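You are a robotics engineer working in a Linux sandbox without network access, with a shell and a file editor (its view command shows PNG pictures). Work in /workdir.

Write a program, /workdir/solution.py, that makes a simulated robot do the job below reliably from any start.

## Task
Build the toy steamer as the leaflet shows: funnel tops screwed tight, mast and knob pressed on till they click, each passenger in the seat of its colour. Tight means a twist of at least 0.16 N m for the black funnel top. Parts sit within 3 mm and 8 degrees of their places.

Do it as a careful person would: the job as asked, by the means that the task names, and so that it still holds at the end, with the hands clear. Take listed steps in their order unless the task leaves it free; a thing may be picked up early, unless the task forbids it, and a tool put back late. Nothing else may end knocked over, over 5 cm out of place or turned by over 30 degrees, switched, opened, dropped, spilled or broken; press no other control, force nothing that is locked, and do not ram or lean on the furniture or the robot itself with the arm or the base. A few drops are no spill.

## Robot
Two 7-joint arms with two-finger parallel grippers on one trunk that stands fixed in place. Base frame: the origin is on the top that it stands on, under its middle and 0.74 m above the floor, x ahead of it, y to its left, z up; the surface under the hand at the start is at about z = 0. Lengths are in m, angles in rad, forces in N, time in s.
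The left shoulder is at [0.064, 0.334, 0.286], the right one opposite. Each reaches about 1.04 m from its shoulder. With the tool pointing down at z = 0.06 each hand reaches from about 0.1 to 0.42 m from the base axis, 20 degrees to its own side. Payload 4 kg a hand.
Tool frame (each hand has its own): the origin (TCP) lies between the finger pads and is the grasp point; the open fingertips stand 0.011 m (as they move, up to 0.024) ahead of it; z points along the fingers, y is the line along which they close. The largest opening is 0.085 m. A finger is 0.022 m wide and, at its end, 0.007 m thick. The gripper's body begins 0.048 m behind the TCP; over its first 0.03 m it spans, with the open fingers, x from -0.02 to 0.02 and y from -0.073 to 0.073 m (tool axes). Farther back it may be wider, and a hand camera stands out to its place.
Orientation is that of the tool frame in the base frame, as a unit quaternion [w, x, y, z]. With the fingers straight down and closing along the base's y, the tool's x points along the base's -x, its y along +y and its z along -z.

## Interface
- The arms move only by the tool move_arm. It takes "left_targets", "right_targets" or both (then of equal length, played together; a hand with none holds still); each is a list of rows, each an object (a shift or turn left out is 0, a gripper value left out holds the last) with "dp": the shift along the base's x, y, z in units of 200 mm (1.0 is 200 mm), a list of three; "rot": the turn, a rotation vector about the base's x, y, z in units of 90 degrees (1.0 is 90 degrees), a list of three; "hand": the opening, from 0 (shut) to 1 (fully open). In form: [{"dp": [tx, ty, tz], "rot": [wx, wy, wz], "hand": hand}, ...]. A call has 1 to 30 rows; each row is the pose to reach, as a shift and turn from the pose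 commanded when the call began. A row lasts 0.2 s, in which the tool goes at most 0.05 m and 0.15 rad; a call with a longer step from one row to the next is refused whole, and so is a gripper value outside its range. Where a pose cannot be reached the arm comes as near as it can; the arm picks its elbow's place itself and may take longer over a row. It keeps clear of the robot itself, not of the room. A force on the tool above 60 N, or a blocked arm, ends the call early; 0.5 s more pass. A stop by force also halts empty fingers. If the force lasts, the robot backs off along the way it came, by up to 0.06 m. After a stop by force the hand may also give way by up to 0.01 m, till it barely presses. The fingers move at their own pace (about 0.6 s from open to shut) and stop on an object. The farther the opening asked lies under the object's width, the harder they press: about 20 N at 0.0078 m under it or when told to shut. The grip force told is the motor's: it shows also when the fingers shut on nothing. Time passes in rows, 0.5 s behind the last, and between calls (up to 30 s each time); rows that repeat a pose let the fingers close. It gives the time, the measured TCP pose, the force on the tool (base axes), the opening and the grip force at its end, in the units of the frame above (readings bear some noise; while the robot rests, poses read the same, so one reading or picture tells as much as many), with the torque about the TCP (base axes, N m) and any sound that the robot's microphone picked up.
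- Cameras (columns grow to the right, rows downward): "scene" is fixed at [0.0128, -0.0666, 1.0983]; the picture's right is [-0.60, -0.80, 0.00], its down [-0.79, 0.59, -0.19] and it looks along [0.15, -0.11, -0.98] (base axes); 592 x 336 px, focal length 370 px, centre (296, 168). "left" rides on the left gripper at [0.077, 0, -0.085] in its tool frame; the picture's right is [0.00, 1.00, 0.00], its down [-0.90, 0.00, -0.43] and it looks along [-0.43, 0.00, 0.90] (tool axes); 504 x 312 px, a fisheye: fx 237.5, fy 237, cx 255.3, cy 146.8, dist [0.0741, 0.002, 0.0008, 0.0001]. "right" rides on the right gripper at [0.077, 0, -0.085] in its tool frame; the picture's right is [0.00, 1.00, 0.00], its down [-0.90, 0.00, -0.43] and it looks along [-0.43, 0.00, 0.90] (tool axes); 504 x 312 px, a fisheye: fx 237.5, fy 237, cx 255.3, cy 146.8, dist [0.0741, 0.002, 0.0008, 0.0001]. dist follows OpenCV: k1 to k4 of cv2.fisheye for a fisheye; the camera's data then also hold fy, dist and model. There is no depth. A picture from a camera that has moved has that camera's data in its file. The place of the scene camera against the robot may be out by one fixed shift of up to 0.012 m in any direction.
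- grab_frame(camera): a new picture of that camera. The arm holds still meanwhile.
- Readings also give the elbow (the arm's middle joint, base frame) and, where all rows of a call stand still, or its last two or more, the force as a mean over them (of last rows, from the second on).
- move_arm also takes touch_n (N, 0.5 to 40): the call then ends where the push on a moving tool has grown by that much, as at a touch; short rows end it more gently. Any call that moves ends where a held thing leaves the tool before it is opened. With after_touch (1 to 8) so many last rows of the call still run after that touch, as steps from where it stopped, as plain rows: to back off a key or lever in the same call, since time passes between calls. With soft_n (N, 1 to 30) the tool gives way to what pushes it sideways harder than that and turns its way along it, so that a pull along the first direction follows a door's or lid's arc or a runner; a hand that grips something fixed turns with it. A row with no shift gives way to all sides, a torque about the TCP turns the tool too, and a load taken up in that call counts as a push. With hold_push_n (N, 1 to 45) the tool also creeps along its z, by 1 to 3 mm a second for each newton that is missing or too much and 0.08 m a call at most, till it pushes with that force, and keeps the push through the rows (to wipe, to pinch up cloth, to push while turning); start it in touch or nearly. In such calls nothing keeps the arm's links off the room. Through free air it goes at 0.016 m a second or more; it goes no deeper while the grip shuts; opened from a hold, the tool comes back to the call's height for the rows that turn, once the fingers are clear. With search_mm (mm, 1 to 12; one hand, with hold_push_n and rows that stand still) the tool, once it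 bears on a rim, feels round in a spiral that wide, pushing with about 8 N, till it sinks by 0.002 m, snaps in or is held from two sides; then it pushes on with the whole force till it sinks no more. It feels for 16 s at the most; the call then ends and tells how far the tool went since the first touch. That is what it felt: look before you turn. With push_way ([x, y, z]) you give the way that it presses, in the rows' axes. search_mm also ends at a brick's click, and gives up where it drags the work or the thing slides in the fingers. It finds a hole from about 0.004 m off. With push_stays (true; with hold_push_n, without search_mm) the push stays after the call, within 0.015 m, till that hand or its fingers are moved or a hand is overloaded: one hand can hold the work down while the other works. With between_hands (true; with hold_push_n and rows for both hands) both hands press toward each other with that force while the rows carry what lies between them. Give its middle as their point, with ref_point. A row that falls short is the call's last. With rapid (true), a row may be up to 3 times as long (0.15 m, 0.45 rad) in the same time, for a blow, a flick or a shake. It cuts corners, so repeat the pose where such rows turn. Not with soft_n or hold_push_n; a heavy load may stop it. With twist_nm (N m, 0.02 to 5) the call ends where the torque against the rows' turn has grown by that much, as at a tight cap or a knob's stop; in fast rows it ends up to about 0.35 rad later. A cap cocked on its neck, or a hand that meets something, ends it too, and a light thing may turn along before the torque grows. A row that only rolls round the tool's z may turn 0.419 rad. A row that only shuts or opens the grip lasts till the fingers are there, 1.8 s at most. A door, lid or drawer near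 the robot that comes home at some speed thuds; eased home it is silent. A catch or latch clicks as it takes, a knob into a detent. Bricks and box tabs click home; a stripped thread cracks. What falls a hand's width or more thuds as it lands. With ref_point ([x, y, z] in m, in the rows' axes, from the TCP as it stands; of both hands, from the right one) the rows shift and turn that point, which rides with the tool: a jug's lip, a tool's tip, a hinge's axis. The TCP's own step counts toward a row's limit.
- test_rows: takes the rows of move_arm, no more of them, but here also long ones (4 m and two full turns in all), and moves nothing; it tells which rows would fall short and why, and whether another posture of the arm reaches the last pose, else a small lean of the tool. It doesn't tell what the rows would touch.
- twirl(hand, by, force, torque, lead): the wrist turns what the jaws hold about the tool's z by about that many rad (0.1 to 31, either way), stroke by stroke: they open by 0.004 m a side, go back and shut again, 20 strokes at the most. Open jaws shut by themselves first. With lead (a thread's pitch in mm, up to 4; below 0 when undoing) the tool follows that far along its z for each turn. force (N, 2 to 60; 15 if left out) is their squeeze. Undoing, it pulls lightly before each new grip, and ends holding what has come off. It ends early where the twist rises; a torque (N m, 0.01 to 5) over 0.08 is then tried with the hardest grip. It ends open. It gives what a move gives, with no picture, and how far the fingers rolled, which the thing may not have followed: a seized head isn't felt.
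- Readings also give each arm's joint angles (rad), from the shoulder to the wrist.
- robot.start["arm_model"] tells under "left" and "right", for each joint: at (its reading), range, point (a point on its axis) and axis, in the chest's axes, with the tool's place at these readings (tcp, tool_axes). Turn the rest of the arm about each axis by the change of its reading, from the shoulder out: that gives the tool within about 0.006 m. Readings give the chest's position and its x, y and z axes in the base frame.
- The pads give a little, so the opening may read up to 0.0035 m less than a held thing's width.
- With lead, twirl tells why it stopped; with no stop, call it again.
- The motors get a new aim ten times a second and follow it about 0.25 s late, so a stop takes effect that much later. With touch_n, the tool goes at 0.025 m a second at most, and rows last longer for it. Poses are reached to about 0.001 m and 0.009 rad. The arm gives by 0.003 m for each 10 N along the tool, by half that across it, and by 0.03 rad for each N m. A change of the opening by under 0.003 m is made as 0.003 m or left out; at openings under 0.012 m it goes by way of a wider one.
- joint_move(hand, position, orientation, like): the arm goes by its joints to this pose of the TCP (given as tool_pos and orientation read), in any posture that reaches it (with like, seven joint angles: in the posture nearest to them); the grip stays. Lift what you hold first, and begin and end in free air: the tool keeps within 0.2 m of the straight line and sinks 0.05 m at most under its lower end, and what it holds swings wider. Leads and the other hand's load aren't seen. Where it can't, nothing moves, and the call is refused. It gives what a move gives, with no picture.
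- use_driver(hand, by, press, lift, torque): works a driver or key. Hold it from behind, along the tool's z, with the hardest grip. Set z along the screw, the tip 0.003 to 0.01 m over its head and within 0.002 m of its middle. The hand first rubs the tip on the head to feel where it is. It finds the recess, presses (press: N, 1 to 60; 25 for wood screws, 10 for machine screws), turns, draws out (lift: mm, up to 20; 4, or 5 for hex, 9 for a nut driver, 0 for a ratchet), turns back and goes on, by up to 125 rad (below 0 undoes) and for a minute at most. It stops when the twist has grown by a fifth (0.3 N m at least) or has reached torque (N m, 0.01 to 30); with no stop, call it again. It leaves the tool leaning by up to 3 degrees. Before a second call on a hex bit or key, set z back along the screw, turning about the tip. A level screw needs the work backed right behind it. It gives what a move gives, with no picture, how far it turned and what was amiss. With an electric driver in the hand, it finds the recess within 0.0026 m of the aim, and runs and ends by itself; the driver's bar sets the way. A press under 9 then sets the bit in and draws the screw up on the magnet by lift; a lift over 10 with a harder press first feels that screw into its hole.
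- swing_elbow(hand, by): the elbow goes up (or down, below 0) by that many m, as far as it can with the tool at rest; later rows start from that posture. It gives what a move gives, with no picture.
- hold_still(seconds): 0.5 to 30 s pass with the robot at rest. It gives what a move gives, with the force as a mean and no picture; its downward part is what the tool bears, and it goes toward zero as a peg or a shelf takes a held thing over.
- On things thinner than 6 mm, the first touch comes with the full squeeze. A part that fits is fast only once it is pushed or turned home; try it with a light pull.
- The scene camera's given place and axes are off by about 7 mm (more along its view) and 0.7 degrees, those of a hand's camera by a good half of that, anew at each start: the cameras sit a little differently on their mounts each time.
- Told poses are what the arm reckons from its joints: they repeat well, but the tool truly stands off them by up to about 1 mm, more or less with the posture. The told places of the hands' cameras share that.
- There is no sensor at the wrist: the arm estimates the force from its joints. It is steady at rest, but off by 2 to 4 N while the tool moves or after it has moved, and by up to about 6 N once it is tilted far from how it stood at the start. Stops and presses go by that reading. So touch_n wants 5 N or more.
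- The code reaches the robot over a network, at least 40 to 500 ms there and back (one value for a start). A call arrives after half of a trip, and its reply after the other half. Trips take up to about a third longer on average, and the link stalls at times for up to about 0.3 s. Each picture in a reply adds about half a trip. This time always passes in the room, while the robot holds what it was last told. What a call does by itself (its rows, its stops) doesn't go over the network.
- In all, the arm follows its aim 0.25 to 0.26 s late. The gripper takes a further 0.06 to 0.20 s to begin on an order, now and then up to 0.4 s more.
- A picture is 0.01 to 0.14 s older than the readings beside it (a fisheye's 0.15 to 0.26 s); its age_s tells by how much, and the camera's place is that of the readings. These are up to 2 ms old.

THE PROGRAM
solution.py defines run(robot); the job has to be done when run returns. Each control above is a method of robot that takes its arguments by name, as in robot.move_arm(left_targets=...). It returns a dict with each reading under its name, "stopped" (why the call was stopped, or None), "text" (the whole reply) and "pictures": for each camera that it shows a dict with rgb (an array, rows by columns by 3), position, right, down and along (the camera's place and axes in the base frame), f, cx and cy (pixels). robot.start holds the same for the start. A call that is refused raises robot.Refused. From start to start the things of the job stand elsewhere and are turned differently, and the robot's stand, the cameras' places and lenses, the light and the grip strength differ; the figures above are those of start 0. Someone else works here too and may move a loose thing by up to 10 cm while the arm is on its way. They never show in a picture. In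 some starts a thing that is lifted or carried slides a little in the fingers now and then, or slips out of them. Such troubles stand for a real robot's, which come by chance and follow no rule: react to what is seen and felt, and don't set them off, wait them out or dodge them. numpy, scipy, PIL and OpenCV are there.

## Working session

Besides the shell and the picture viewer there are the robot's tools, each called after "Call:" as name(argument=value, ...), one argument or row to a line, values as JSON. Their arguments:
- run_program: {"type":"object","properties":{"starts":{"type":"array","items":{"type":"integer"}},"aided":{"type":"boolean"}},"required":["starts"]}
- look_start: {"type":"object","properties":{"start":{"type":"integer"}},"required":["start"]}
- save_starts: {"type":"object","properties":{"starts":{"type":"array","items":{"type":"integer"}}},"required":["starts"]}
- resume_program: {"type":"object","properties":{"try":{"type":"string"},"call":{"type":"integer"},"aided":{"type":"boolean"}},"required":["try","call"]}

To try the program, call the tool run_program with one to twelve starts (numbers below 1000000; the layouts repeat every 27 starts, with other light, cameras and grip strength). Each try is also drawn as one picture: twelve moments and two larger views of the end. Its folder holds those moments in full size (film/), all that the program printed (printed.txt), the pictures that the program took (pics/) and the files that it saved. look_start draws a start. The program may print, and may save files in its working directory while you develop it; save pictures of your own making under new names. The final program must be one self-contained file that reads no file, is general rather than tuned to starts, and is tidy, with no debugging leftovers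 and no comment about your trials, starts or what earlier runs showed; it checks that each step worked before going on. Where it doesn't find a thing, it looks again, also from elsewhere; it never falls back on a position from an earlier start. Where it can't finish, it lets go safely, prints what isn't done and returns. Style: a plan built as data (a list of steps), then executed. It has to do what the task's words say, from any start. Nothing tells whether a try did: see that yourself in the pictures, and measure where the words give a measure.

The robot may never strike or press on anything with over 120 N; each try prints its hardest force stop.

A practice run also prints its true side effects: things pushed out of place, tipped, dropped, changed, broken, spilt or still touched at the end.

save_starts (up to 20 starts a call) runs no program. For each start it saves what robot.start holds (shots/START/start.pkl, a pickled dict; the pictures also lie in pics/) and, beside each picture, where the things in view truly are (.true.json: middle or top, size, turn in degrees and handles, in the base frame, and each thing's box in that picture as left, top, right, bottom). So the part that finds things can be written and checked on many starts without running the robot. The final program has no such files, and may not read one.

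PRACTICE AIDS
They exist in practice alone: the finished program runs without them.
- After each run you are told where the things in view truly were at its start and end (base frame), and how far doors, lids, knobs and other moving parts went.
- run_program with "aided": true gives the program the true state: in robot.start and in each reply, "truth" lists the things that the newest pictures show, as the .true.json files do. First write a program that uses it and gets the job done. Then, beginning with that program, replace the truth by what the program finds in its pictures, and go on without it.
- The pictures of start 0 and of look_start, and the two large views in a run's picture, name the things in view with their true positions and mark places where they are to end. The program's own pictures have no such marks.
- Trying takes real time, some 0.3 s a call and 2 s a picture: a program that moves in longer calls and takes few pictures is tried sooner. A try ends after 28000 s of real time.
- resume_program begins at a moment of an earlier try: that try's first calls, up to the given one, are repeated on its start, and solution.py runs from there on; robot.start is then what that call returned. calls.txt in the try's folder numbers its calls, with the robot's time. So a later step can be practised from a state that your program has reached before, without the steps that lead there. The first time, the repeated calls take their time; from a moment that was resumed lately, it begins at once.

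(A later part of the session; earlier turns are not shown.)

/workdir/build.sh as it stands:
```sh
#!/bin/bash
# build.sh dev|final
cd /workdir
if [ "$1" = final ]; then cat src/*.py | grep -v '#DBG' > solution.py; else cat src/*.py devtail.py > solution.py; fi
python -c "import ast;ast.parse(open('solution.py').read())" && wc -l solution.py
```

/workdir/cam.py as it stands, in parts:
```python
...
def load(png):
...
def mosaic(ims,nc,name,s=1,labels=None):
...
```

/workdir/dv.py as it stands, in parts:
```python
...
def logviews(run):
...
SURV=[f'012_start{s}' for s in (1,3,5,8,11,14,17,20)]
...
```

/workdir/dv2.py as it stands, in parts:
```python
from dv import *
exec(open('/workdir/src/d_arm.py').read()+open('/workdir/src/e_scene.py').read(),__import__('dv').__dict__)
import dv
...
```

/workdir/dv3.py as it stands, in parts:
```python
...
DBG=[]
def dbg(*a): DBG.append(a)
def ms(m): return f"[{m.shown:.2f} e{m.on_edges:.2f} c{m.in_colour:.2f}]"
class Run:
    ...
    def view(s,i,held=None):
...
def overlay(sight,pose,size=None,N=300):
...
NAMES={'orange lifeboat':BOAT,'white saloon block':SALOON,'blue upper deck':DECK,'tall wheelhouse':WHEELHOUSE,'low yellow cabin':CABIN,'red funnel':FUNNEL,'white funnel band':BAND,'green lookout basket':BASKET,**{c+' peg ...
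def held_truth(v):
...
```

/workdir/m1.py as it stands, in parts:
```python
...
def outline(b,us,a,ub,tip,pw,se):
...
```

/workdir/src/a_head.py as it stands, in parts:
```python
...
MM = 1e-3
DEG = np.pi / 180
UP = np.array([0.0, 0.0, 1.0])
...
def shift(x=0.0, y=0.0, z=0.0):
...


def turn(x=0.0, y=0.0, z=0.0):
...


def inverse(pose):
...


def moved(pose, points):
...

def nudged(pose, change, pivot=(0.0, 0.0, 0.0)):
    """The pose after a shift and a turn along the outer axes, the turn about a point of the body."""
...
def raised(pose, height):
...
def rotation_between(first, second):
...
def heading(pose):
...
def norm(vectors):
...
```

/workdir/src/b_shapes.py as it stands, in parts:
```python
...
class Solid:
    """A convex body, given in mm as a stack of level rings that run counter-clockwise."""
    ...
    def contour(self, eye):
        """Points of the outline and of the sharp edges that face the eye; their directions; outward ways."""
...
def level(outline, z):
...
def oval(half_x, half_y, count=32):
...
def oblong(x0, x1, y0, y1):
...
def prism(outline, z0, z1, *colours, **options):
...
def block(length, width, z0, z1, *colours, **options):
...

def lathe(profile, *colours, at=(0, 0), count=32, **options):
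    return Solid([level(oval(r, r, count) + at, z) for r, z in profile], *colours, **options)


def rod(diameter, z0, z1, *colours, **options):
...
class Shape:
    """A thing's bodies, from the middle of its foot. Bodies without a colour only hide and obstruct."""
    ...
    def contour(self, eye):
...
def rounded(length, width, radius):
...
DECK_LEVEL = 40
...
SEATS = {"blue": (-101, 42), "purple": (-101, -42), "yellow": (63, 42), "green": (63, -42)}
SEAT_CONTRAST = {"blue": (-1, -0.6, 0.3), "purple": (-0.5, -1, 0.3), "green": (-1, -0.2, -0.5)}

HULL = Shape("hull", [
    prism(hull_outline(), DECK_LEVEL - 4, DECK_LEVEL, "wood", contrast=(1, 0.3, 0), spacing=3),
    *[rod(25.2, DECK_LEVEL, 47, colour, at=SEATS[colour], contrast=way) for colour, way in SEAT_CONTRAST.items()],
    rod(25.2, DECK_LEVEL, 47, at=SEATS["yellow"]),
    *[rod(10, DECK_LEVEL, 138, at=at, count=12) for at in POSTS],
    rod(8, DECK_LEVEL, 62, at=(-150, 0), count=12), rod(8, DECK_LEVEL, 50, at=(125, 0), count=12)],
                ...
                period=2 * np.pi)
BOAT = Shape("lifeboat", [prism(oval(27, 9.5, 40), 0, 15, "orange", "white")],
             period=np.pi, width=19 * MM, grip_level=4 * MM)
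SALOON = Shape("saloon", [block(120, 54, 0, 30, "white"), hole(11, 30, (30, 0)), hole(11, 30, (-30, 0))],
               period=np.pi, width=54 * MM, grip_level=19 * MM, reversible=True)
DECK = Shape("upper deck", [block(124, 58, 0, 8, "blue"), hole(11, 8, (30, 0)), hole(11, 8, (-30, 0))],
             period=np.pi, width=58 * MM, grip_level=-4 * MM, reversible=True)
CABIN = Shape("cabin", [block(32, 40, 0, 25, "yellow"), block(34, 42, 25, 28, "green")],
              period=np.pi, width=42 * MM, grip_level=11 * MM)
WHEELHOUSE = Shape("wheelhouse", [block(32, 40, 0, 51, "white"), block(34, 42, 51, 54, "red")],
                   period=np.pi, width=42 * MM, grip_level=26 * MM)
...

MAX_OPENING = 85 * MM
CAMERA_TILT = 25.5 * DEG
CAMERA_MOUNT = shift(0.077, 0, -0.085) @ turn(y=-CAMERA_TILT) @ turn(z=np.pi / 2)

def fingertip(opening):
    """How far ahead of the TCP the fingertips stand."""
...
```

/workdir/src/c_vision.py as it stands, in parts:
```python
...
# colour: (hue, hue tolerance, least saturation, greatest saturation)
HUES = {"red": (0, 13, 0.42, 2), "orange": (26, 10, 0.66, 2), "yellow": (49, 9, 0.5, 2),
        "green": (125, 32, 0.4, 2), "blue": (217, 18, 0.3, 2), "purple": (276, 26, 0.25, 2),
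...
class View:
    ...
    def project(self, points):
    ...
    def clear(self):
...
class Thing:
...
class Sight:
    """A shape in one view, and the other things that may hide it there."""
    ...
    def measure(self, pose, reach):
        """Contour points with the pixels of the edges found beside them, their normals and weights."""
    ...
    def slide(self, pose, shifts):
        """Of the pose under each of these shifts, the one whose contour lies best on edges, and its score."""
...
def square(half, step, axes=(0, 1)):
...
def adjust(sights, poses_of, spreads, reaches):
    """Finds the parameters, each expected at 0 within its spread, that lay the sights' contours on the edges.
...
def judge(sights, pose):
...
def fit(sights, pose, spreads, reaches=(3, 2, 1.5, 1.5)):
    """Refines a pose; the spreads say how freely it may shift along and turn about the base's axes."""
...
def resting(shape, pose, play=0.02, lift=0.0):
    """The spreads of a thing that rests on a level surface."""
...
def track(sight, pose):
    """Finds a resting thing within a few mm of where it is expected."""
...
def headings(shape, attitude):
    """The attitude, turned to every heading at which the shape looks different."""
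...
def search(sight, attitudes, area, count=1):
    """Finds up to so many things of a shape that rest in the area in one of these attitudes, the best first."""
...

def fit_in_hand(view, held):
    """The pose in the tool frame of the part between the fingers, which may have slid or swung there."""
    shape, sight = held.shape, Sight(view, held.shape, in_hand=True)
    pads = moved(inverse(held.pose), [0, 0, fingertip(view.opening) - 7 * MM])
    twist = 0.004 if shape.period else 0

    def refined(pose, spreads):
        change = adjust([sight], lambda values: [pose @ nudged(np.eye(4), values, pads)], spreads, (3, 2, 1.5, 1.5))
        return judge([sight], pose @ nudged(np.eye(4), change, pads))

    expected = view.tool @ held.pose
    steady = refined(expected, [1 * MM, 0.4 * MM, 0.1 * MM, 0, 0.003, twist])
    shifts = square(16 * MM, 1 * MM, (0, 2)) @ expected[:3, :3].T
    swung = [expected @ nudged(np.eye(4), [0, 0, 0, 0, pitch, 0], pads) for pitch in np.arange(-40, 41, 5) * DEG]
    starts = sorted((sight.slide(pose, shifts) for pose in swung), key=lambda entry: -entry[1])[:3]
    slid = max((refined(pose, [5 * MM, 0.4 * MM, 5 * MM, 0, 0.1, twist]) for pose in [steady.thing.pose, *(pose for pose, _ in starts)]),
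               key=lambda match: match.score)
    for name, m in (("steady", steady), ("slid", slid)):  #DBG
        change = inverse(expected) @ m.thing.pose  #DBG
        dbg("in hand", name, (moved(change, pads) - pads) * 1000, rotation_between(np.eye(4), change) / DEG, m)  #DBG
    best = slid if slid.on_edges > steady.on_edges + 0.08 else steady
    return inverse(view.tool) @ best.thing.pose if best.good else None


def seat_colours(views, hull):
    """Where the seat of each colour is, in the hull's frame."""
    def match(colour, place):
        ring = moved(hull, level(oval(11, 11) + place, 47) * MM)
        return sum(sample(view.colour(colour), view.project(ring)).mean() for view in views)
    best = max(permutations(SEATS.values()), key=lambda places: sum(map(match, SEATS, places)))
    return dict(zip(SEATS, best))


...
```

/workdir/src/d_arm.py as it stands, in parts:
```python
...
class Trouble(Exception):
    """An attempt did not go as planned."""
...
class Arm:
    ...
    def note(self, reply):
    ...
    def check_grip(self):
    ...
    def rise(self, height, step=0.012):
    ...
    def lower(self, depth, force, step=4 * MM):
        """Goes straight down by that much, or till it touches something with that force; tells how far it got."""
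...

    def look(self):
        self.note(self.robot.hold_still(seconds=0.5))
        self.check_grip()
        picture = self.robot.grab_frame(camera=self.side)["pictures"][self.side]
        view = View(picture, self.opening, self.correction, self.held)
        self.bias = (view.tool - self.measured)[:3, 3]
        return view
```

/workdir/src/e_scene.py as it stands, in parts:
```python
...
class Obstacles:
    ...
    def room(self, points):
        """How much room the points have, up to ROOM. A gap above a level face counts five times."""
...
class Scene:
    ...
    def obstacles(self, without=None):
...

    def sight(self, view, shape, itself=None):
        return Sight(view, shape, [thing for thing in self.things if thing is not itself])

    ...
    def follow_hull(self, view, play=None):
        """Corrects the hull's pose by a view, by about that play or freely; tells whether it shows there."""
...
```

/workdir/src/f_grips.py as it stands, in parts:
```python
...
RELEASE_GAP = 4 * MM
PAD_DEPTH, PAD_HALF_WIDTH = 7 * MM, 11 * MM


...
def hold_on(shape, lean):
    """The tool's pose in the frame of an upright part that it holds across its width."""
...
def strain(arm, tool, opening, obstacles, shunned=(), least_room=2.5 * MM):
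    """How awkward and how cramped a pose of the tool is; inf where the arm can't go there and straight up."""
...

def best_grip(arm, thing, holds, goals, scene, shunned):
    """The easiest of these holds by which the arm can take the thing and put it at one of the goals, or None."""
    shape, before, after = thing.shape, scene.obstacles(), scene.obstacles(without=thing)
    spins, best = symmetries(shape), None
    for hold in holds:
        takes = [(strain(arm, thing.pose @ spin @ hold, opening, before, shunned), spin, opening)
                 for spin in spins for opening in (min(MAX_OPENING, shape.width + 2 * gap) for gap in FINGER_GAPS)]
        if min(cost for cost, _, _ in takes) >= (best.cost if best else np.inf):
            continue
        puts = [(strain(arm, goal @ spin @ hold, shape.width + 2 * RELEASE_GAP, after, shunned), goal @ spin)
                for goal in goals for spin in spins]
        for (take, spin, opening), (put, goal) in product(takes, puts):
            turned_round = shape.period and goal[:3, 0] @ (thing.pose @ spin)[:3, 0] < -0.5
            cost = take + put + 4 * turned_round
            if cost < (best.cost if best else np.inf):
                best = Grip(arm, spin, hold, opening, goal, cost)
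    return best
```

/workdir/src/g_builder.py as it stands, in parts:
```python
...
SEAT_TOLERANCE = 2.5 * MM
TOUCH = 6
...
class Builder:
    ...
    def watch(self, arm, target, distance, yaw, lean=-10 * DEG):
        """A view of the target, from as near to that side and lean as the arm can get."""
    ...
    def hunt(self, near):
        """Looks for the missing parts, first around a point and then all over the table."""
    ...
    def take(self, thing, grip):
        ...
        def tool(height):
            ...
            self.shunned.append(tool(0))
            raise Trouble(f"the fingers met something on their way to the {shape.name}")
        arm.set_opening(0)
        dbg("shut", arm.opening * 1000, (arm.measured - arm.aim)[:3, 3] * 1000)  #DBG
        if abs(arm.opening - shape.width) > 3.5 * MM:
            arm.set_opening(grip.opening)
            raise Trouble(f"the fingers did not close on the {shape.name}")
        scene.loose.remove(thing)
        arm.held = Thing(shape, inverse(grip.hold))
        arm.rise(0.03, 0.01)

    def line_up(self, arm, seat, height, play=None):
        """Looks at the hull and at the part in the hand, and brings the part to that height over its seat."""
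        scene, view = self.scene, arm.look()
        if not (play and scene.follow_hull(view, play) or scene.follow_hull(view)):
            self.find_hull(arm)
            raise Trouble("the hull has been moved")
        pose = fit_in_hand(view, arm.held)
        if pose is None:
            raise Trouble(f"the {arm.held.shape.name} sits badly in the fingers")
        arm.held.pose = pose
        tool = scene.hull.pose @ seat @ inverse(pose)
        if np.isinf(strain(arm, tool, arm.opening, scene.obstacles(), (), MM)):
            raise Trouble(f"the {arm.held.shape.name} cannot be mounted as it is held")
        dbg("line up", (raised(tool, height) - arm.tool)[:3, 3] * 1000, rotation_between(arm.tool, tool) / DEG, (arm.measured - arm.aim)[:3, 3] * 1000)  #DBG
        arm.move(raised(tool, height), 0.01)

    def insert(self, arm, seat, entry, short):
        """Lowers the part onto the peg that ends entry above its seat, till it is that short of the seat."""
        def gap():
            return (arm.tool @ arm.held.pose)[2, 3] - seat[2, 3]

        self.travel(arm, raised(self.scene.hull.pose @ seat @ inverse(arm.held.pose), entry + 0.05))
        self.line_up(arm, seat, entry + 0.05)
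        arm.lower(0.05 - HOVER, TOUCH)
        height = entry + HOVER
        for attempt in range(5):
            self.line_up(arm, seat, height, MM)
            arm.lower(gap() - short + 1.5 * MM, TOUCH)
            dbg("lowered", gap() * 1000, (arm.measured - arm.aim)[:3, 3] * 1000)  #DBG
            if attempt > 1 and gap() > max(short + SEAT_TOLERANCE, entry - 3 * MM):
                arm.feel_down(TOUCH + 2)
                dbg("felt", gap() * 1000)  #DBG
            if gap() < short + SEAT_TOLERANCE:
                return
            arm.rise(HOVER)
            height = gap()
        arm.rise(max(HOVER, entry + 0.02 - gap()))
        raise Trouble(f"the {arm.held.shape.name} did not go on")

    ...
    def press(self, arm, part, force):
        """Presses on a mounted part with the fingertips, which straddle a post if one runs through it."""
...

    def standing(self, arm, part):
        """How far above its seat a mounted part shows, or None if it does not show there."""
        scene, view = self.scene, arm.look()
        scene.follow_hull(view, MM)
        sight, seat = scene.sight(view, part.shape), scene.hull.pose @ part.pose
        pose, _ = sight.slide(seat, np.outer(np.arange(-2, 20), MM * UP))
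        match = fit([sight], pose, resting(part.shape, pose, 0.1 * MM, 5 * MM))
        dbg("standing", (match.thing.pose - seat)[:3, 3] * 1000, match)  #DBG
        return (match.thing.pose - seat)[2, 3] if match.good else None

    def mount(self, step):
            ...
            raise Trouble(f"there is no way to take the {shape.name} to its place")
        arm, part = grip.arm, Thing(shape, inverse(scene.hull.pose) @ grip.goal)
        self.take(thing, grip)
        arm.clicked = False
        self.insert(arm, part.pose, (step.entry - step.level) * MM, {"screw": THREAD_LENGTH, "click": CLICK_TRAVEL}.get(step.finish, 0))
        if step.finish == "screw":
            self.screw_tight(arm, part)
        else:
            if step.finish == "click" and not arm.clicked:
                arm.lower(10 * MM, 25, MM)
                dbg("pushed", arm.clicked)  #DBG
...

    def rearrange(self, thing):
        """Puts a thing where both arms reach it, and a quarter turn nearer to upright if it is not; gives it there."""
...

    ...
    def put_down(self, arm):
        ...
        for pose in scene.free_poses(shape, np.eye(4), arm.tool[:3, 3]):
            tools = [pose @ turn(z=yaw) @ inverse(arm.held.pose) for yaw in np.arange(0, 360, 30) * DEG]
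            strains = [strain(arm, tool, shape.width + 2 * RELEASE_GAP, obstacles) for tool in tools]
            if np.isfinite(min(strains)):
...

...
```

```bash
cd /workdir && cat > t13.py <<'E'
from dv import *
import dv
CAL=pickle.load(open('cal12.pkl','rb'))
def ring(at,c,way,prof): return lathe(prof,c,at=at,contrast=way)
W={"blue": [(-1,-.6,.3),(-1,-.7,0),(-1,-.8,-.3),(-1,-.3,.2)], "purple": [(-.5,-1,.3),(-.6,-1,0),(-.8,-1,-.3),(-.3,-1,0)], "green": [(-1,-.2,-.5),(-1,0,0),(-1,0,-.3),(-1,.3,0),(-1,.3,-.3),(-1,-.5,-.5)],
"yellow":[(0.3,0.3,-1),(0,0,-1),(0.2,0,-1),(0,.2,-1),(-.2,0,-1)]}
profs={'sharp':[(12.6,40),(12.6,47)],'r':[(12.7,40),(12.7,45.6),(11.7,46.8)],'r2':[(12.4,40),(12.4,45.6),(11.4,46.8)]}
res={}
for r in SURV:
    V=logviews(r)
    for v in V: v.camera=v.told@CAL[r,v.side]
    pose=search(Sight(V[4],HULL),headings(HULL,np.eye(4)),(.1,.5,-.35,.05))[0].thing.pose
    pose=fit([Sight(v,HULL) for v in V[4:9]+V[12:17]],pose,resting(HULL,pose)).thing.pose
    for v in V[4:9]+V[12:17]:
        out=Shape('o',[HULL.solids[0]]+HULL.solids[5:],period=2*np.pi)
        p0=fit([Sight(v,out)],pose,[.02,.02,0,0,0,0]).thing.pose
        for c,at in SEATS.items():
          for w in W[c]:
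            for k,pr in profs.items():
                sh=Shape('r',[ring(at,c,w,pr)]+HULL.solids[5:])
                s=Sight(v,sh)
                if s.contour(p0)[-1]<0.9 or len(s.contour(p0)[0])<20: continue
                ch=adjust([s],lambda x:[nudged(p0,x)],[.02,.02,0,0,0,0],(3,2,1.5,1.5))
                res.setdefault((c,w,k),[]).append(p0[:2,:2].T@ch[:2]*1000)
for k,e in res.items():
    e=np.array(e);print(k,len(e),e.mean(0),e.std(0),np.percentile(norm(e),[50,90,100]))
E
time python t13.py
```

```text
('blue', (-1, -0.6, 0.3), 'sharp') 78 [ 0.06 -0.12] [0.35 0.5 ] [0.47 0.94 1.57]
('blue', (-1, -0.6, 0.3), 'r') 78 [-0.33 -0.16] [0.45 1.03] [0.54 2.14 2.89]
('blue', (-1, -0.6, 0.3), 'r2') 78 [-0.18 -0.09] [0.5  0.93] [0.42 2.02 2.97]
('blue', (-1, -0.7, 0), 'sharp') 78 [ 0.21 -0.13] [0.4  0.47] [0.56 1.05 1.53]
('blue', (-1, -0.7, 0), 'r') 78 [-0.19 -0.16] [0.45 0.91] [0.49 1.91 2.8 ]
('blue', (-1, -0.7, 0), 'r2') 78 [-0.05 -0.11] [0.47 0.83] [0.42 1.77 2.78]
('blue', (-1, -0.8, -0.3), 'sharp') 78 [ 0.34 -0.12] [0.45 0.46] [0.65 1.17 1.51]
('blue', (-1, -0.8, -0.3), 'r') 78 [-0.1  -0.15] [0.46 0.85] [0.5  1.76 2.72]
('blue', (-1, -0.8, -0.3), 'r2') 78 [ 0.08 -0.07] [0.41 0.64] [0.49 1.24 2.1 ]
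('blue', (-1, -0.3, 0.2), 'sharp') 78 [ 0.05 -0.12] [0.35 0.5 ] [0.47 0.92 1.57]
('blue', (-1, -0.3, 0.2), 'r') 78 [-0.33 -0.16] [0.45 1.03] [0.54 2.13 2.87]
('blue', (-1, -0.3, 0.2), 'r2') 78 [-0.19 -0.09] [0.5  0.96] [0.42 2.   2.98]
('purple', (-0.5, -1, 0.3), 'sharp') 78 [0.27 0.05] [0.43 0.5 ] [0.57 1.04 1.8 ]
('purple', (-0.5, -1, 0.3), 'r') 78 [-0.09 -0.13] [0.35 0.57] [0.49 1.09 1.87]
('purple', (-0.5, -1, 0.3), 'r2') 78 [ 0.06 -0.03] [0.37 0.45] [0.38 0.94 1.57]
('purple', (-0.6, -1, 0), 'sharp') 78 [0.45 0.13] [0.5  0.55] [0.72 1.49 1.76]
('purple', (-0.6, -1, 0), 'r') 78 [ 0.02 -0.06] [0.37 0.51] [0.48 0.96 1.79]
('purple', (-0.6, -1, 0), 'r2') 78 [0.16 0.03] [0.38 0.44] [0.43 0.95 1.62]
('purple', (-0.8, -1, -0.3), 'sharp') 78 [0.58 0.19] [0.56 0.62] [0.87 1.72 2.3 ]
('purple', (-0.8, -1, -0.3), 'r') 78 [ 0.08 -0.02] [0.38 0.49] [0.47 0.93 1.84]
('purple', (-0.8, -1, -0.3), 'r2') 78 [0.23 0.06] [0.39 0.41] [0.42 0.94 1.6 ]
('purple', (-0.3, -1, 0), 'sharp') 78 [0.43 0.1 ] [0.49 0.53] [0.68 1.34 1.73]
('purple', (-0.3, -1, 0), 'r') 78 [ 0.   -0.09] [0.37 0.54] [0.52 1.05 1.82]
('purple', (-0.3, -1, 0), 'r2') 78 [0.15 0.01] [0.38 0.44] [0.41 0.92 1.59]
('yellow', (0.3, 0.3, -1), 'sharp') 80 [-0.28 -0.1 ] [1.16 0.67] [1.11 2.29 3.31]
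('yellow', (0.3, 0.3, -1), 'r') 80 [ 0.02 -0.09] [0.78 0.64] [0.83 1.51 2.24]
('yellow', (0.3, 0.3, -1), 'r2') 80 [-0.14 -0.09] [0.72 0.53] [0.75 1.4  1.84]
('yellow', (0, 0, -1), 'sharp') 80 [-0.34 -0.48] [1.86 1.13] [2.1  3.15 3.9 ]
('yellow', (0, 0, -1), 'r') 80 [-0.08 -0.29] [1.38 0.79] [1.51 2.28 3.  ]
('yellow', (0, 0, -1), 'r2') 80 [-0.16 -0.34] [1.2 0.8] [1.4  2.12 2.83]
('yellow', (0.2, 0, -1), 'sharp') 80 [-0.43 -0.42] [1.71 0.97] [1.77 2.98 3.8 ]
('yellow', (0.2, 0, -1), 'r') 80 [-0.13 -0.23] [1.21 0.7 ] [1.31 2.05 2.81]
('yellow', (0.2, 0, -1), 'r2') 80 [-0.21 -0.3 ] [1.11 0.7 ] [1.23 1.97 2.65]
('yellow', (0, 0.2, -1), 'sharp') 80 [-0.45 -0.45] [1.72 0.99] [1.79 3.01 3.8 ]
('yellow', (0, 0.2, -1), 'r') 80 [-0.16 -0.26] [1.22 0.7 ] [1.34 2.08 2.83]
('yellow', (0, 0.2, -1), 'r2') 80 [-0.22 -0.32] [1.13 0.7 ] [1.25 2.01 2.7 ]
('yellow', (-0.2, 0, -1), 'sharp') 80 [-0.31 -0.55] [1.94 1.32] [2.3  3.24 3.93]
('yellow', (-0.2, 0, -1), 'r') 80 [-0.13 -0.33] [1.52 0.83] [1.7  2.45 3.14]
('yellow', (-0.2, 0, -1), 'r2') 80 [-0.19 -0.34] [1.32 0.84] [1.54 2.34 2.94]
('green', (-1, -0.2, -0.5), 'sharp') 80 [-0.23  0.41] [1.18 0.68] [1.08 2.4  3.14]
('green', (-1, -0.2, -0.5), 'r') 80 [0.13 0.08] [0.66 0.5 ] [0.62 1.3  1.79]
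('green', (-1, -0.2, -0.5), 'r2') 80 [-0.04  0.12] [0.62 0.42] [0.52 1.2  1.82]
('green', (-1, 0, 0), 'sharp') 80 [-0.08  0.32] [0.87 0.47] [0.76 1.52 2.78]
('green', (-1, 0, 0), 'r') 80 [ 0.15 -0.  ] [0.5  0.47] [0.56 1.18 1.6 ]
('green', (-1, 0, 0), 'r2') 80 [-0.01  0.05] [0.5  0.41] [0.48 0.97 1.65]
('green', (-1, 0, -0.3), 'sharp') 80 [-0.14  0.36] [0.99 0.54] [0.88 1.85 2.95]
('green', (-1, 0, -0.3), 'r') 80 [0.12 0.03] [0.58 0.48] [0.62 1.24 1.64]
('green', (-1, 0, -0.3), 'r2') 80 [-0.03  0.08] [0.54 0.41] [0.48 1.11 1.7 ]
('green', (-1, 0.3, 0), 'sharp') 80 [0.02 0.15] [0.55 0.4 ] [0.57 1.05 1.59]
('green', (-1, 0.3, 0), 'r') 80 [ 0.16 -0.12] [0.37 0.51] [0.49 1.02 1.77]
('green', (-1, 0.3, 0), 'r2') 80 [ 0.02 -0.08] [0.4  0.45] [0.37 0.9  1.97]
('green', (-1, 0.3, -0.3), 'sharp') 80 [-0.08  0.26] [0.82 0.46] [0.72 1.31 2.63]
('green', (-1, 0.3, -0.3), 'r') 80 [ 0.14 -0.05] [0.45 0.49] [0.55 1.14 1.5 ]
('green', (-1, 0.3, -0.3), 'r2') 80 [-0.02 -0.  ] [0.48 0.43] [0.49 0.95 1.66]
('green', (-1, -0.5, -0.5), 'sharp') 80 [-0.24  0.41] [1.29 0.84] [1.27 2.69 3.21]
('green', (-1, -0.5, -0.5), 'r') 80 [0.16 0.12] [0.72 0.51] [0.62 1.5  1.89]
('green', (-1, -0.5, -0.5), 'r2') 80 [-0.03  0.15] [0.68 0.44] [0.62 1.29 1.92]
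real	0m43.476s
user	0m53.339s
sys	0m0.192s
```

```bash
cd /workdir && python - <<'E'
import re
s=open('src/b_shapes.py').read()
s=s.replace('''SEAT_CONTRAST = {"blue": (-1, -0.6, 0.3), "purple": (-0.5, -1, 0.3), "green": (-1, -0.2, -0.5)}''','''SEAT_CONTRAST = {"blue": (-1, -0.8, -0.3), "purple": (-0.6, -1, 0), "yellow": (0.4, 0.4, -1), "green": (-1, 0.3, 0)}''')
s=s.replace('''    *[rod(25.2, DECK_LEVEL, 47, colour, at=SEATS[colour], contrast=way) for colour, way in SEAT_CONTRAST.items()],
    rod(25.2, DECK_LEVEL, 47, at=SEATS["yellow"]),
''','''    *[lathe([(12.4, DECK_LEVEL), (12.4, 45.6), (11.4, 46.8)], colour, at=SEATS[colour], contrast=way)
      for colour, way in SEAT_CONTRAST.items()],
''')
open('src/b_shapes.py','w').write(s)
E
cat > t14.py <<'E'
exec(open('dv3.py').read())
R=Run('014_start25')
hull=shift(0.300,-0.150)@turn(z=-np.pi/2)
for i in (71,75,81,101,105,111,128,132,138,156,160,165,171,188,192,215,219):
    v=R.view(i);h=held_truth(v)
    if h and v.opening<h.shape.width+2*MM: v.held=Thing(h.shape,inverse(v.tool)@h.pose)
    oth=[Thing(NAMES[x['name']],shift(*(np.array(x['centre'])-NAMES[x['name']].middle))@turn(z=x['yaw']*DEG)) for x in v.truth if x['name'] in NAMES]
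    m=track(Sight(v,HULL,oth),hull);print(i,(m.thing.position-hull[:3,3])*1000,round((heading(m.thing.pose)-heading(hull))/DEG,2),ms(m),[ (x['centre'],x['yaw']) for x in v.truth if 'hull' in x['name']])
ims=[]
for i,sh,lean in ((71,BOAT,0),(101,BOAT,0),(188,CABIN,5),(215,CABIN,0),(253,CABIN,0),(290,CABIN,5)):
    v=R.view(i);ims.append(overlay(Sight(v,sh,in_hand=True),v.tool@inverse(hold_on(sh,lean*DEG)),N=500))
    t=held_truth(v);print(i,(inverse(v.tool@inverse(hold_on(sh,lean*DEG)))@t.pose)[:3,3]*1000)
mosaic(ims,3,'v/a.png',1)
E
python t14.py
```

```text
71 [0.76 0.13 0.  ] -0.16 [0.47 e0.86 c0.88] [([0.3, -0.15, 0.069], -90.0)]
75 [0.54 0.91 0.  ] -0.16 [0.45 e0.74 c0.83] [([0.3, -0.15, 0.069], -90.0)]
81 [0.73 1.1  0.  ] -0.09 [0.62 e0.83 c0.91] [([0.3, -0.15, 0.069], -90.0)]
101 [0.67 0.88 0.  ] -0.25 [0.42 e0.83 c0.85] [([0.3, -0.15, 0.069], -90.0)]
105 [0.61 0.85 0.  ] -0.37 [0.41 e0.77 c0.76] [([0.3, -0.15, 0.069], -90.0)]
111 [0.48 0.46 0.  ] -0.25 [0.61 e0.85 c0.76] [([0.3, -0.15, 0.069], -90.0)]
128 [0.37 0.39 0.  ] -0.12 [0.29 e0.98 c0.83] [([0.3, -0.15, 0.069], -90.0)]
132 [0.24 0.3  0.  ] 0.2 [0.28 e0.94 c0.89] [([0.3, -0.15, 0.069], -90.0)]
138 [0.52 0.12 0.  ] -0.16 [0.58 e0.82 c0.82] [([0.3, -0.15, 0.069], -90.0)]
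156 [0.53 0.98 0.  ] -0.24 [0.28 e0.95 c0.86] [([0.3, -0.15, 0.069], -90.0)]
160 [0.26 0.15 0.  ] 0.08 [0.26 e0.93 c0.91] [([0.3, -0.15, 0.069], -90.0)]
165 [-0.2   0.18  0.  ] 0.35 [0.26 e0.92 c0.90] [([0.3, -0.15, 0.069], -90.0)]
171 [0.79 0.44 0.  ] -0.17 [0.58 e0.83 c0.83] [([0.3, -0.15, 0.069], -90.0)]
188 [ 0.26 -0.13  0.  ] -0.11 [0.31 e0.84 c0.70] [([0.3, -0.15, 0.069], -90.0)]
192 [0.06 0.08 0.  ] -0.19 [0.24 e0.81 c0.61] [([0.3, -0.15, 0.069], -90.0)]
215 [0.29 0.02 0.  ] -0.09 [0.32 e0.85 c0.70] [([0.3, -0.15, 0.069], -90.0)]
219 [ 0.41 -0.18  0.  ] -0.13 [0.27 e0.85 c0.53] [([0.3, -0.15, 0.069], -90.0)]
71 [ 0.47 -0.75  0.26]
101 [ 0.06 -1.05 -0.59]
188 [ 0.49 -1.2   0.62]
215 [ 0.41 -0.43 -0.68]
253 [ 0.26 -1.36  0.02]
290 [-1.16  0.44 -0.02]
```

View /workdir/v/a.png

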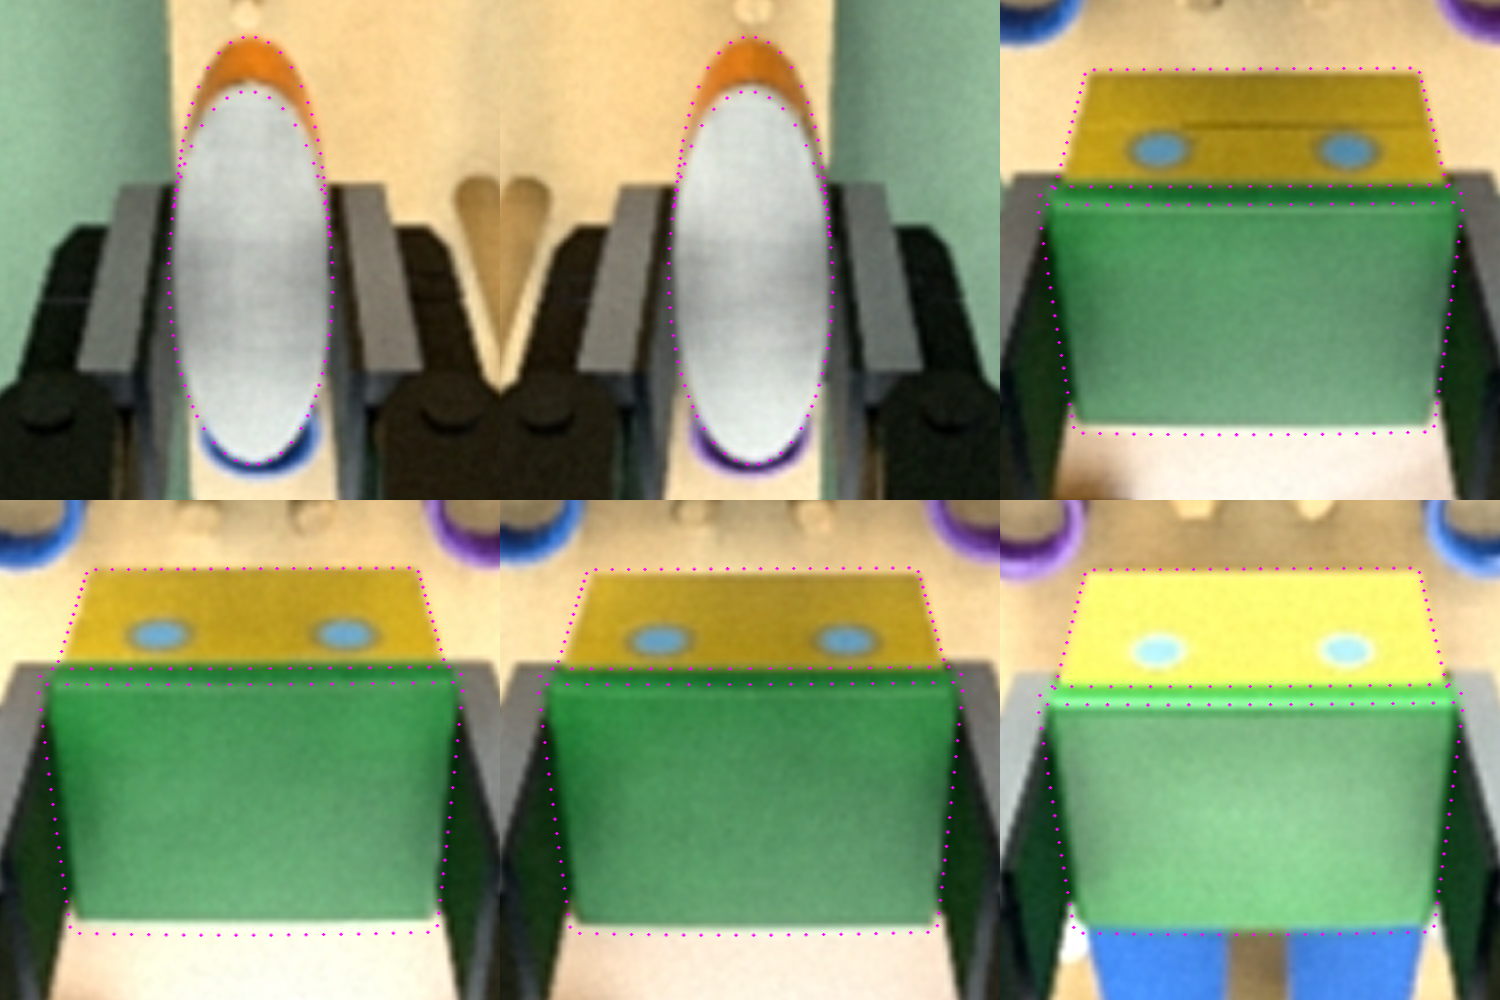

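```bash
cd /workdir && python - <<'E'
def sub(f,a,b):
    s=open(f).read();assert s.count(a)==1,(f,a,s.count(a));open(f,'w').write(s.replace(a,b))
sub('src/b_shapes.py','''def lathe(profile''','''def lid(outline, z0, z1, *colours):
    """A prism whose upper edge is rounded."""
    return Solid([level(outline, z0), level(outline, z1 - 0.8), level(outline * (1 - 0.8 / outline.max(0)), z1)], *colours)


def lathe(profile''')
sub('src/b_shapes.py','''[prism(oval(27, 9.5, 40), 0, 15, "orange", "white")],''','''[prism(oval(27, 9.5, 40), 0, 13.3, "orange"), lid(oval(27, 9.5, 40), 13.3, 15, "white")],''')
sub('src/b_shapes.py','''block(34, 42, 25, 28, "green")''','''lid(ROOF, 25, 28, "green", "greenish")''')
sub('src/b_shapes.py','''block(34, 42, 51, 54, "red")''','''lid(ROOF, 51, 54, "red")''')
sub('src/b_shapes.py','''CABIN = Shape(''','''ROOF = oblong(-17, 17, -21, 21)
CABIN = Shape(''')
sub('src/c_vision.py','"yellow": (49, 9, 0.5, 2)','"yellow": (52, 11, 0.5, 2)')
s=open('src/c_vision.py').read()
a=s.index('def fit_in_hand');b=s.index('def seat_colours')
s=s[:a]+'''def fit_in_hand(sight, held, lifted):
    """The pose in the tool frame of the part between the fingers; once lifted, it may have sunk, slid or swung there."""
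    view, expected = sight.view, sight.view.tool @ held.pose
    pads = moved(inverse(held.pose), [0, 0, fingertip(view.opening) - PAD_DEPTH])

    def changed(pose, values):
        return pose @ nudged(np.eye(4), values, pads)

    def refined(pose, slide, sink, swing):
        spreads = [slide, 0.4 * MM, sink, 0, swing, 0.004 if held.shape.period else 0]
        return judge([sight], changed(pose, adjust([sight], lambda values: [changed(pose, values)], spreads, (3, 2, 1.5, 1.5))))

    if lifted:
        best = refined(sight.slide(expected, np.outer(np.arange(-16, 5), MM * UP))[0], 0.1 * MM, 5 * MM, 0.002)
        shifts = square(16 * MM, 1 * MM, (0, 2)) @ expected[:3, :3].T
        swung = [sight.slide(changed(expected, [0, 0, 0, 0, pitch, 0]), shifts) for pitch in np.arange(-40, 41, 5) * DEG]
        starts = [best.thing.pose] + [pose for pose, _ in sorted(swung, key=lambda entry: -entry[1])[:3]]
        others = [refined(pose, 5 * MM, 5 * MM, 0.1) for pose in starts]
        for m in [best] + sorted(others, key=lambda m: -m.score)[:1]:  #DBG
            change = inverse(expected) @ m.thing.pose  #DBG
            dbg("in hand", (moved(change, pads) - pads) * 1000, rotation_between(np.eye(4), change) / DEG, m)  #DBG
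        doubts = [0.0] + [0.1 + 0.2 * norm(rotation_between(expected, other.thing.pose)) for other in others]
        best = max(zip([best] + others, doubts), key=lambda entry: entry[0].score - entry[1])[0]
    else:
        best = refined(expected, 2 * MM, 0.05 * MM, 0.002)
        dbg("gripped", (moved(inverse(expected) @ best.thing.pose, pads) - pads) * 1000, best)  #DBG
    return inverse(view.tool) @ best.thing.pose if best.good else None


'''+s[b:]
open('src/c_vision.py','w').write(s)
sub('src/f_grips.py','PAD_DEPTH, PAD_HALF_WIDTH = 7 * MM, 11 * MM\n','')
sub('src/b_shapes.py','MAX_OPENING = 85 * MM\n','MAX_OPENING = 85 * MM\nPAD_DEPTH, PAD_HALF_WIDTH = 7 * MM, 11 * MM\n')
E
cat > t15.py <<'E'
exec(open('dv3.py').read())
R=Run('014_start25')
hull=shift(0.300,-0.150)@turn(z=-np.pi/2)
for i,sh,lean in ((71,BOAT,0),(75,BOAT,0),(101,BOAT,0),(128,SALOON,0),(132,SALOON,0),(156,DECK,0),(160,DECK,0),(188,CABIN,5),(192,CABIN,5),(215,CABIN,0),(219,CABIN,0),(253,CABIN,0),(257,CABIN,0),(290,CABIN,5)):
    v=R.view(i);held=Thing(sh,inverse(hold_on(sh,lean*DEG)));DBG.clear()
    s=Sight(v,sh,[Thing(HULL,hull)],True)
    fit_in_hand(s,held,False);p=fit_in_hand(s,held,True)
    print(i,sh.name,' | '.join(' '.join(ms(x) if isinstance(x,Match) else str(x) for x in d[1:]) for d in DBG), None if p is None else (inverse(held.pose)@p)[:3,3]*1000)
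E
time python t15.py
```

```text
71 lifeboat [ 0.1  -0.18  0.  ] [1.00 e0.88 c0.95] | [ 0.04 -0.17  0.02] [0.   0.06 0.02] [1.00 e0.89 c0.95] | [-0.31 -0.18 -0.44] [0.   1.74 0.02] [1.00 e0.91 c0.95] [ 0.03 -0.17  0.02]
75 lifeboat [ 0.05 -0.21  0.  ] [1.00 e0.92 c0.94] | [ 0.02 -0.21  0.02] [-0.    0.05  0.06] [1.00 e0.92 c0.95] | [-0.41 -0.18 -0.6 ] [0.   1.64 0.11] [1.00 e0.93 c0.94] [ 0.01 -0.21  0.02]
101 lifeboat [-0.11 -0.14 -0.  ] [1.00 e0.92 c0.96] | [-0.02 -0.14  0.15] [-0.    0.05  0.01] [1.00 e0.91 c0.95] | [-0.75 -0.13 -0.9 ] [0.   1.65 0.03] [1.00 e0.94 c0.95] [-0.03 -0.14  0.15]
128 saloon [ 0.47  1.42 -0.01] [1.00 e0.50 c0.95] | [-0.24 -0.17 -6.3 ] [ 0.    0.11 -0.02] [1.00 e0.98 c0.87] | [-0.3  -0.17 -6.37] [ 0.    0.15 -0.02] [1.00 e0.99 c0.88] [-0.29 -0.17 -6.3 ]
132 saloon [ 0.46  0.02 -0.01] [1.00 e0.41 c0.94] | [-0.28 -0.16 -6.3 ] [-0.    0.09 -0.  ] [1.00 e0.97 c0.88] | [-0.36 -0.15 -6.37] [-0.    0.12 -0.01] [1.00 e0.98 c0.88] [-0.33 -0.16 -6.3 ]
156 upper deck [ 0.87  0.72 -0.01] [1.00 e0.48 c0.94] | [-0.12 -0.14 -3.02] [-0.    0.1  -0.07] [1.00 e0.85 c0.94] | [-0.53 -0.15 -3.13] [ 0.    0.11 -0.07] [1.00 e0.90 c0.94] [-0.12 -0.14 -3.02]
160 upper deck [ 0.2   0.75 -0.  ] [1.00 e0.50 c0.94] | [-0.18 -0.15 -3.03] [-0.    0.03 -0.06] [1.00 e0.86 c0.94] | [-0.5  -0.15 -3.15] [ 0.    0.   -0.06] [1.00 e0.90 c0.94] [-0.18 -0.15 -3.03]
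188 cabin [ 0.16  0.15 -0.03] [1.00 e0.65 c0.90] | [-0.19 -0.05 -0.59] [ 0.   -0.02 -0.17] [1.00 e0.71 c0.90] | [-1.62 -0.24 -2.02] [-0.    0.88 -0.23] [1.00 e0.91 c0.90] [-1.91 -0.24 -2.02]
192 cabin [-0.56 -0.01 -0.01] [0.74 e0.58 c0.92] | [0.   0.21 0.39] [-0.    0.02 -0.07] [0.74 e0.59 c0.91] | [-1.27 -0.13 -0.99] [ 0.    2.04 -0.13] [0.74 e0.65 c0.92] [-0.    0.21  0.39]
215 cabin [ 0.66  0.4  -0.02] [1.00 e0.64 c0.88] | [-0.2   0.03 -1.5 ] [ 0.    0.02 -0.08] [1.00 e0.81 c0.89] | [-1.14 -0.15 -2.67] [ 0.    0.73 -0.09] [1.00 e0.93 c0.89] [-1.37 -0.15 -2.67]
219 cabin [ 1.22  0.48 -0.01] [0.74 e0.63 c0.90] | [-0.11  0.03 -1.5 ] [-0.   -0.02 -0.04] [0.72 e0.70 c0.94] | [-1.31 -0.16 -2.88] [ 0.    0.86 -0.09] [0.72 e0.84 c0.97] [-1.58 -0.16 -2.88]
253 cabin [-0.24  0.14 -0.03] [1.00 e0.66 c0.94] | [-0.22  0.08 -0.53] [-0.   -0.05 -0.09] [1.00 e0.65 c0.91] | [-1.74 -0.2  -2.34] [ 0.    0.49 -0.19] [1.00 e0.91 c0.94] [-1.89 -0.2  -2.33]
257 cabin [ 0.54  0.32 -0.  ] [0.73 e0.53 c1.00] | [-0.    0.19 -0.59] [ 0.    0.01 -0.1 ] [0.73 e0.48 c1.00] | [-2.35 -0.22 -2.84] [-0.   -0.92 -0.09] [0.72 e0.64 c0.99] [-2.06 -0.22 -2.84]
290 cabin [-0.09 -0.06 -0.02] [1.00 e0.68 c0.92] | [-0.08 -0.09 -0.07] [ 0.    0.1  -0.07] [1.00 e0.68 c0.92] | [-0.73 -0.01 -0.84] [ 0.    0.68 -0.08] [1.00 e0.74 c0.92] [-0.11 -0.09 -0.07]
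real	0m5.199s
user	0m5.117s
sys	0m0.333s
```

```bash
cd /workdir && cat > t16.py <<'E'
exec(open('dv3.py').read())
from scipy.optimize import minimize
R=Run('014_start25')
hull=shift(0.300,-0.150)@turn(z=-np.pi/2)
data=[]
for i,lean in ((188,5),(215,0),(253,0),(290,5)):
    v=R.view(i);data.append((v,v.tool@inverse(hold_on(CABIN,lean*DEG)),True))
for i in (177,181,202,206,240,244,277,281):
    v=R.view(i);x=[x for x in v.truth if 'cabin' in x['name']][0]
    data.append((v,shift(*x['centre'][:2],x['foot_top_z'][0])@turn(z=x['yaw']*DEG),False))
def mk(p):
    bl,bw,rl,rw,z0,z1,c=p;o=oblong(-rl/2,rl/2,-rw/2,rw/2)
    return Shape('c',[block(bl,bw,0,z0,'yellow'),Solid([level(o,z0),level(o,z1-c),level(o*(1-c/o.max(0)),z1)],'green','greenish')],period=np.pi)
def cost(p,show=False):
    sh=mk(p);tot=[]
    for v,pose,ih in data:
        s=Sight(v,sh,[],ih);m=fit([s],pose,resting(sh,pose,0.002),(2,1.5,1.5));P,px,n,w=s.measure(m.thing.pose,2)
        e=((v.project(moved(m.thing.pose,P))-px)*n).sum(1);tot.append((w*np.log1p((e/.5)**2)).sum()/w.sum())
        if show:
            f=fit([s],m.thing.pose,resting(sh,pose,0.005,0.005),(2,1.5,1.5));print(ih,ms(m),(f.thing.position-m.thing.position)*1000)
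    return np.mean(tot)
p=np.array([32,40,34,42,25,28,.8]);best=cost(p,True);print(best)
for st in (.6,.3,.3):
    for k in range(7):
        for d in (st,-st):
            while True:
                q=p.copy();q[k]+=d
                if q[6]<0.05 or q[6]>q[5]-q[4]-.1: break
                c=cost(q)
                if c<best-1e-3: best,p=c,q
                else: break
    print(p,best)
cost(p,True)
E
time python t16.py
```

```text
True [1.00 e0.65 c0.89] [-0.43  1.69 -1.9 ]
True [1.00 e0.63 c0.88] [-0.57  1.82 -2.64]
True [1.00 e0.65 c0.93] [-0.4   1.49 -2.28]
True [1.00 e0.71 c0.92] [ 0.01 -0.44 -0.58]
False [1.00 e0.87 c0.82] [-0.02  0.67 -1.41]
False [1.00 e0.85 c0.78] [ 0.    0.32 -0.58]
False [1.00 e0.83 c0.87] [-0.17  0.51 -1.94]
False [1.00 e0.90 c0.85] [-0.22  0.26 -0.91]
False [1.00 e0.87 c0.94] [ 0.08  0.04 -0.27]
False [1.00 e0.89 c0.86] [ 0.36  0.19 -0.7 ]
False [1.00 e0.89 c0.84] [-0.99 -0.38 -2.9 ]
False [1.00 e0.96 c0.87] [-0.29 -0.15 -0.52]
0.6282930033118813
[30.8 40.  34.  40.8 25.  28.   0.8] 0.39566284420156045
[30.5 39.7 34.  40.8 25.  28.   0.8] 0.3843932843877967
[30.5 39.7 34.  40.8 25.  28.   0.8] 0.3843932843877967
True [1.00 e0.91 c0.89] [-0.02  0.26 -0.39]
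True [1.00 e0.88 c0.88] [ 0.    0.53 -0.99]
True [1.00 e0.90 c0.91] [-0.02  0.3  -0.59]
True [1.00 e0.89 c0.92] [0.02 0.4  0.55]
False [1.00 e0.92 c0.83] [ 0.08 -0.79  2.27]
False [1.00 e0.91 c0.83] [ 0.   -0.8   1.52]
False [1.00 e0.89 c0.92] [ 0.06 -0.15  0.46]
False [1.00 e0.88 c0.87] [ 0.22 -0.48  1.09]
False [1.00 e0.88 c0.99] [-0.8  -0.29  2.35]
False [1.00 e0.92 c0.89] [ 0.16  0.06 -0.35]
False [1.00 e0.92 c0.85] [0.27 0.15 0.79]
False [1.00 e0.90 c0.88] [0.54 0.17 0.94]
real	0m5.972s
user	0m6.075s
sys	0m0.080s
```

```bash
cd /workdir && cat > ed.py <<'E'
def sub(f,a,b):
    f='/workdir/src/'+f;s=open(f).read();assert s.count(a)==1,(f,a,s.count(a));open(f,'w').write(s.replace(a,b))
def between(f,a,b,new):
    f='/workdir/src/'+f;s=open(f).read();assert s.count(a)==1,(f,a,s.count(a));i=s.index(a);j=s.index(b,i) if b else len(s);open(f,'w').write(s[:i]+new+s[j:])
E
python - <<'E'
from ed import *
sub('b_shapes.py','ROOF = oblong(-17, 17, -21, 21)','ROOF = oblong(-17, 17, -20.6, 20.6)')
sub('b_shapes.py','block(32, 40, 0, 25, "yellow")','block(30.6, 39.6, 0, 25, "yellow")')
sub('b_shapes.py','block(32, 40, 0, 51, "white")','block(30.6, 39.6, 0, 51, "white")')
sub('d_arm.py','''    def look(self):
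        self.note(self.robot.hold_still(seconds=0.5))
        self.check_grip()
''','''    def look(self, settle=True):
        if settle:
            self.note(self.robot.hold_still(seconds=0.5))
            self.check_grip()
''')
sub('e_scene.py','''    def sight(self, view, shape, itself=None):
        return Sight(view, shape, [thing for thing in self.things if thing is not itself])''','''    def sight(self, view, shape, itself=None, in_hand=False):
        return Sight(view, shape, [thing for thing in self.things if thing is not itself], in_hand)''')
sub('f_grips.py','''def best_grip(''','''def blocked(tool, point, obstacles):
    """Whether something stands between the hand's camera and a point."""
    return obstacles.room(np.linspace(point, moved(tool, CAMERA_MOUNT[:3, 3]), 30)) < 5 * MM


def best_grip(''')
sub('f_grips.py','''        puts = [(strain(arm, goal @ spin @ hold, shape.width + 2 * RELEASE_GAP, after, shunned), goal @ spin)
                for goal in goals for spin in spins]''','''        puts = [(strain(arm, goal @ hold, shape.width + 2 * RELEASE_GAP, after, shunned)
                 + 2 * blocked(raised(goal @ hold, 0.015), goal[:3, 3] + (shape.height + 0.015) * UP, after), goal)
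                for goal in (goal @ spin for goal in goals for spin in spins)]''')
sub('g_builder.py','''        arm.held = Thing(shape, inverse(grip.hold))
        arm.rise(0.03, 0.01)
''','''        arm.held = Thing(shape, inverse(grip.hold))
        self.check_hold(arm, arm.look(settle=False), lifted=False)
        arm.rise(0.03, 0.01)

    def check_hold(self, arm, view, lifted=True):
        """Corrects by a view how the part sits between the fingers."""
        pose = fit_in_hand(self.scene.sight(view, arm.held.shape, in_hand=True), arm.held, lifted)
        if pose is not None:
            arm.held.pose = pose
        elif lifted:
            raise Trouble(f"the {arm.held.shape.name} sits badly in the fingers")
''')
sub('g_builder.py','''        pose = fit_in_hand(view, arm.held)
        if pose is None:
            raise Trouble(f"the {arm.held.shape.name} sits badly in the fingers")
        arm.held.pose = pose
        tool = scene.hull.pose @ seat @ inverse(pose)
''','''        self.check_hold(arm, view)
        tool = scene.hull.pose @ seat @ inverse(arm.held.pose)
''')
sub('g_builder.py','''            self.line_up(arm, seat, height, MM)
            arm.lower(gap() - short + 1.5 * MM, TOUCH)''','''            self.line_up(arm, seat, height, 0.4 * MM)
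            arm.lower(gap() - short + SEAT_TOLERANCE, TOUCH)''')
sub('g_builder.py','''            tools = [pose @ turn(z=yaw) @ inverse(arm.held.pose) for yaw in np.arange(0, 360, 30) * DEG]
''','''            tools = [pose @ turn(z=heading(arm.tool @ arm.held.pose) + yaw * DEG) @ inverse(arm.held.pose)
                     for yaw in ((0, 30, -30) if shape.period else range(0, 360, 30))]
''')
between('g_builder.py','''        if step.finish == "click" and not arm.clicked:
            self.press(arm, part, 40)''','''    def rearrange''','''        self.confirm(arm, part, step.finish)
        scene.mounted.append(part)

    def confirm(self, arm, part, finish):
        """Makes sure that a part just let go sits on its seat, and has clicked if it should."""
        scene, name = self.scene, part.shape.name
        for force in (20, 35, 40):
            if finish == "click" and not arm.clicked:
                self.press(arm, part, force)
                dbg("pressed", arm.clicked)  #DBG
        height = self.standing(part, arm.look())
        if height is not None and height > SEAT_TOLERANCE and not finish:
            self.press(arm, part, 12)
            height = self.standing(part, arm.look())
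        for aside in (60, -120):
            if height is None or height > SEAT_TOLERANCE:
                place = moved(scene.hull.pose @ part.pose, part.shape.middle)
                height = self.standing(part, self.watch(arm, place, 0.22, heading(arm.tool) + aside * DEG))
        if height is None:
            self.hunt(scene.hull.position)
            if part.shape not in scene.missing:
                raise Trouble(f"the {name} did not stay on")
        elif height > SEAT_TOLERANCE:
            scene.loose.append(Thing(part.shape, raised(scene.hull.pose @ part.pose, height)))
            raise Trouble(f"the {name} stands too high")

''')
sub('g_builder.py','''    def standing(self, arm, part):
        """How far above its seat a mounted part shows, or None if it does not show there."""
        scene, view = self.scene, arm.look()
        scene.follow_hull(view, MM)''','''    def standing(self, part, view):
        """How far above its seat a mounted part shows, or None if it does not show there."""
        scene = self.scene
        scene.follow_hull(view, 0.4 * MM)''')
E
./build.sh dev
```

```text
1689 solution.py
```

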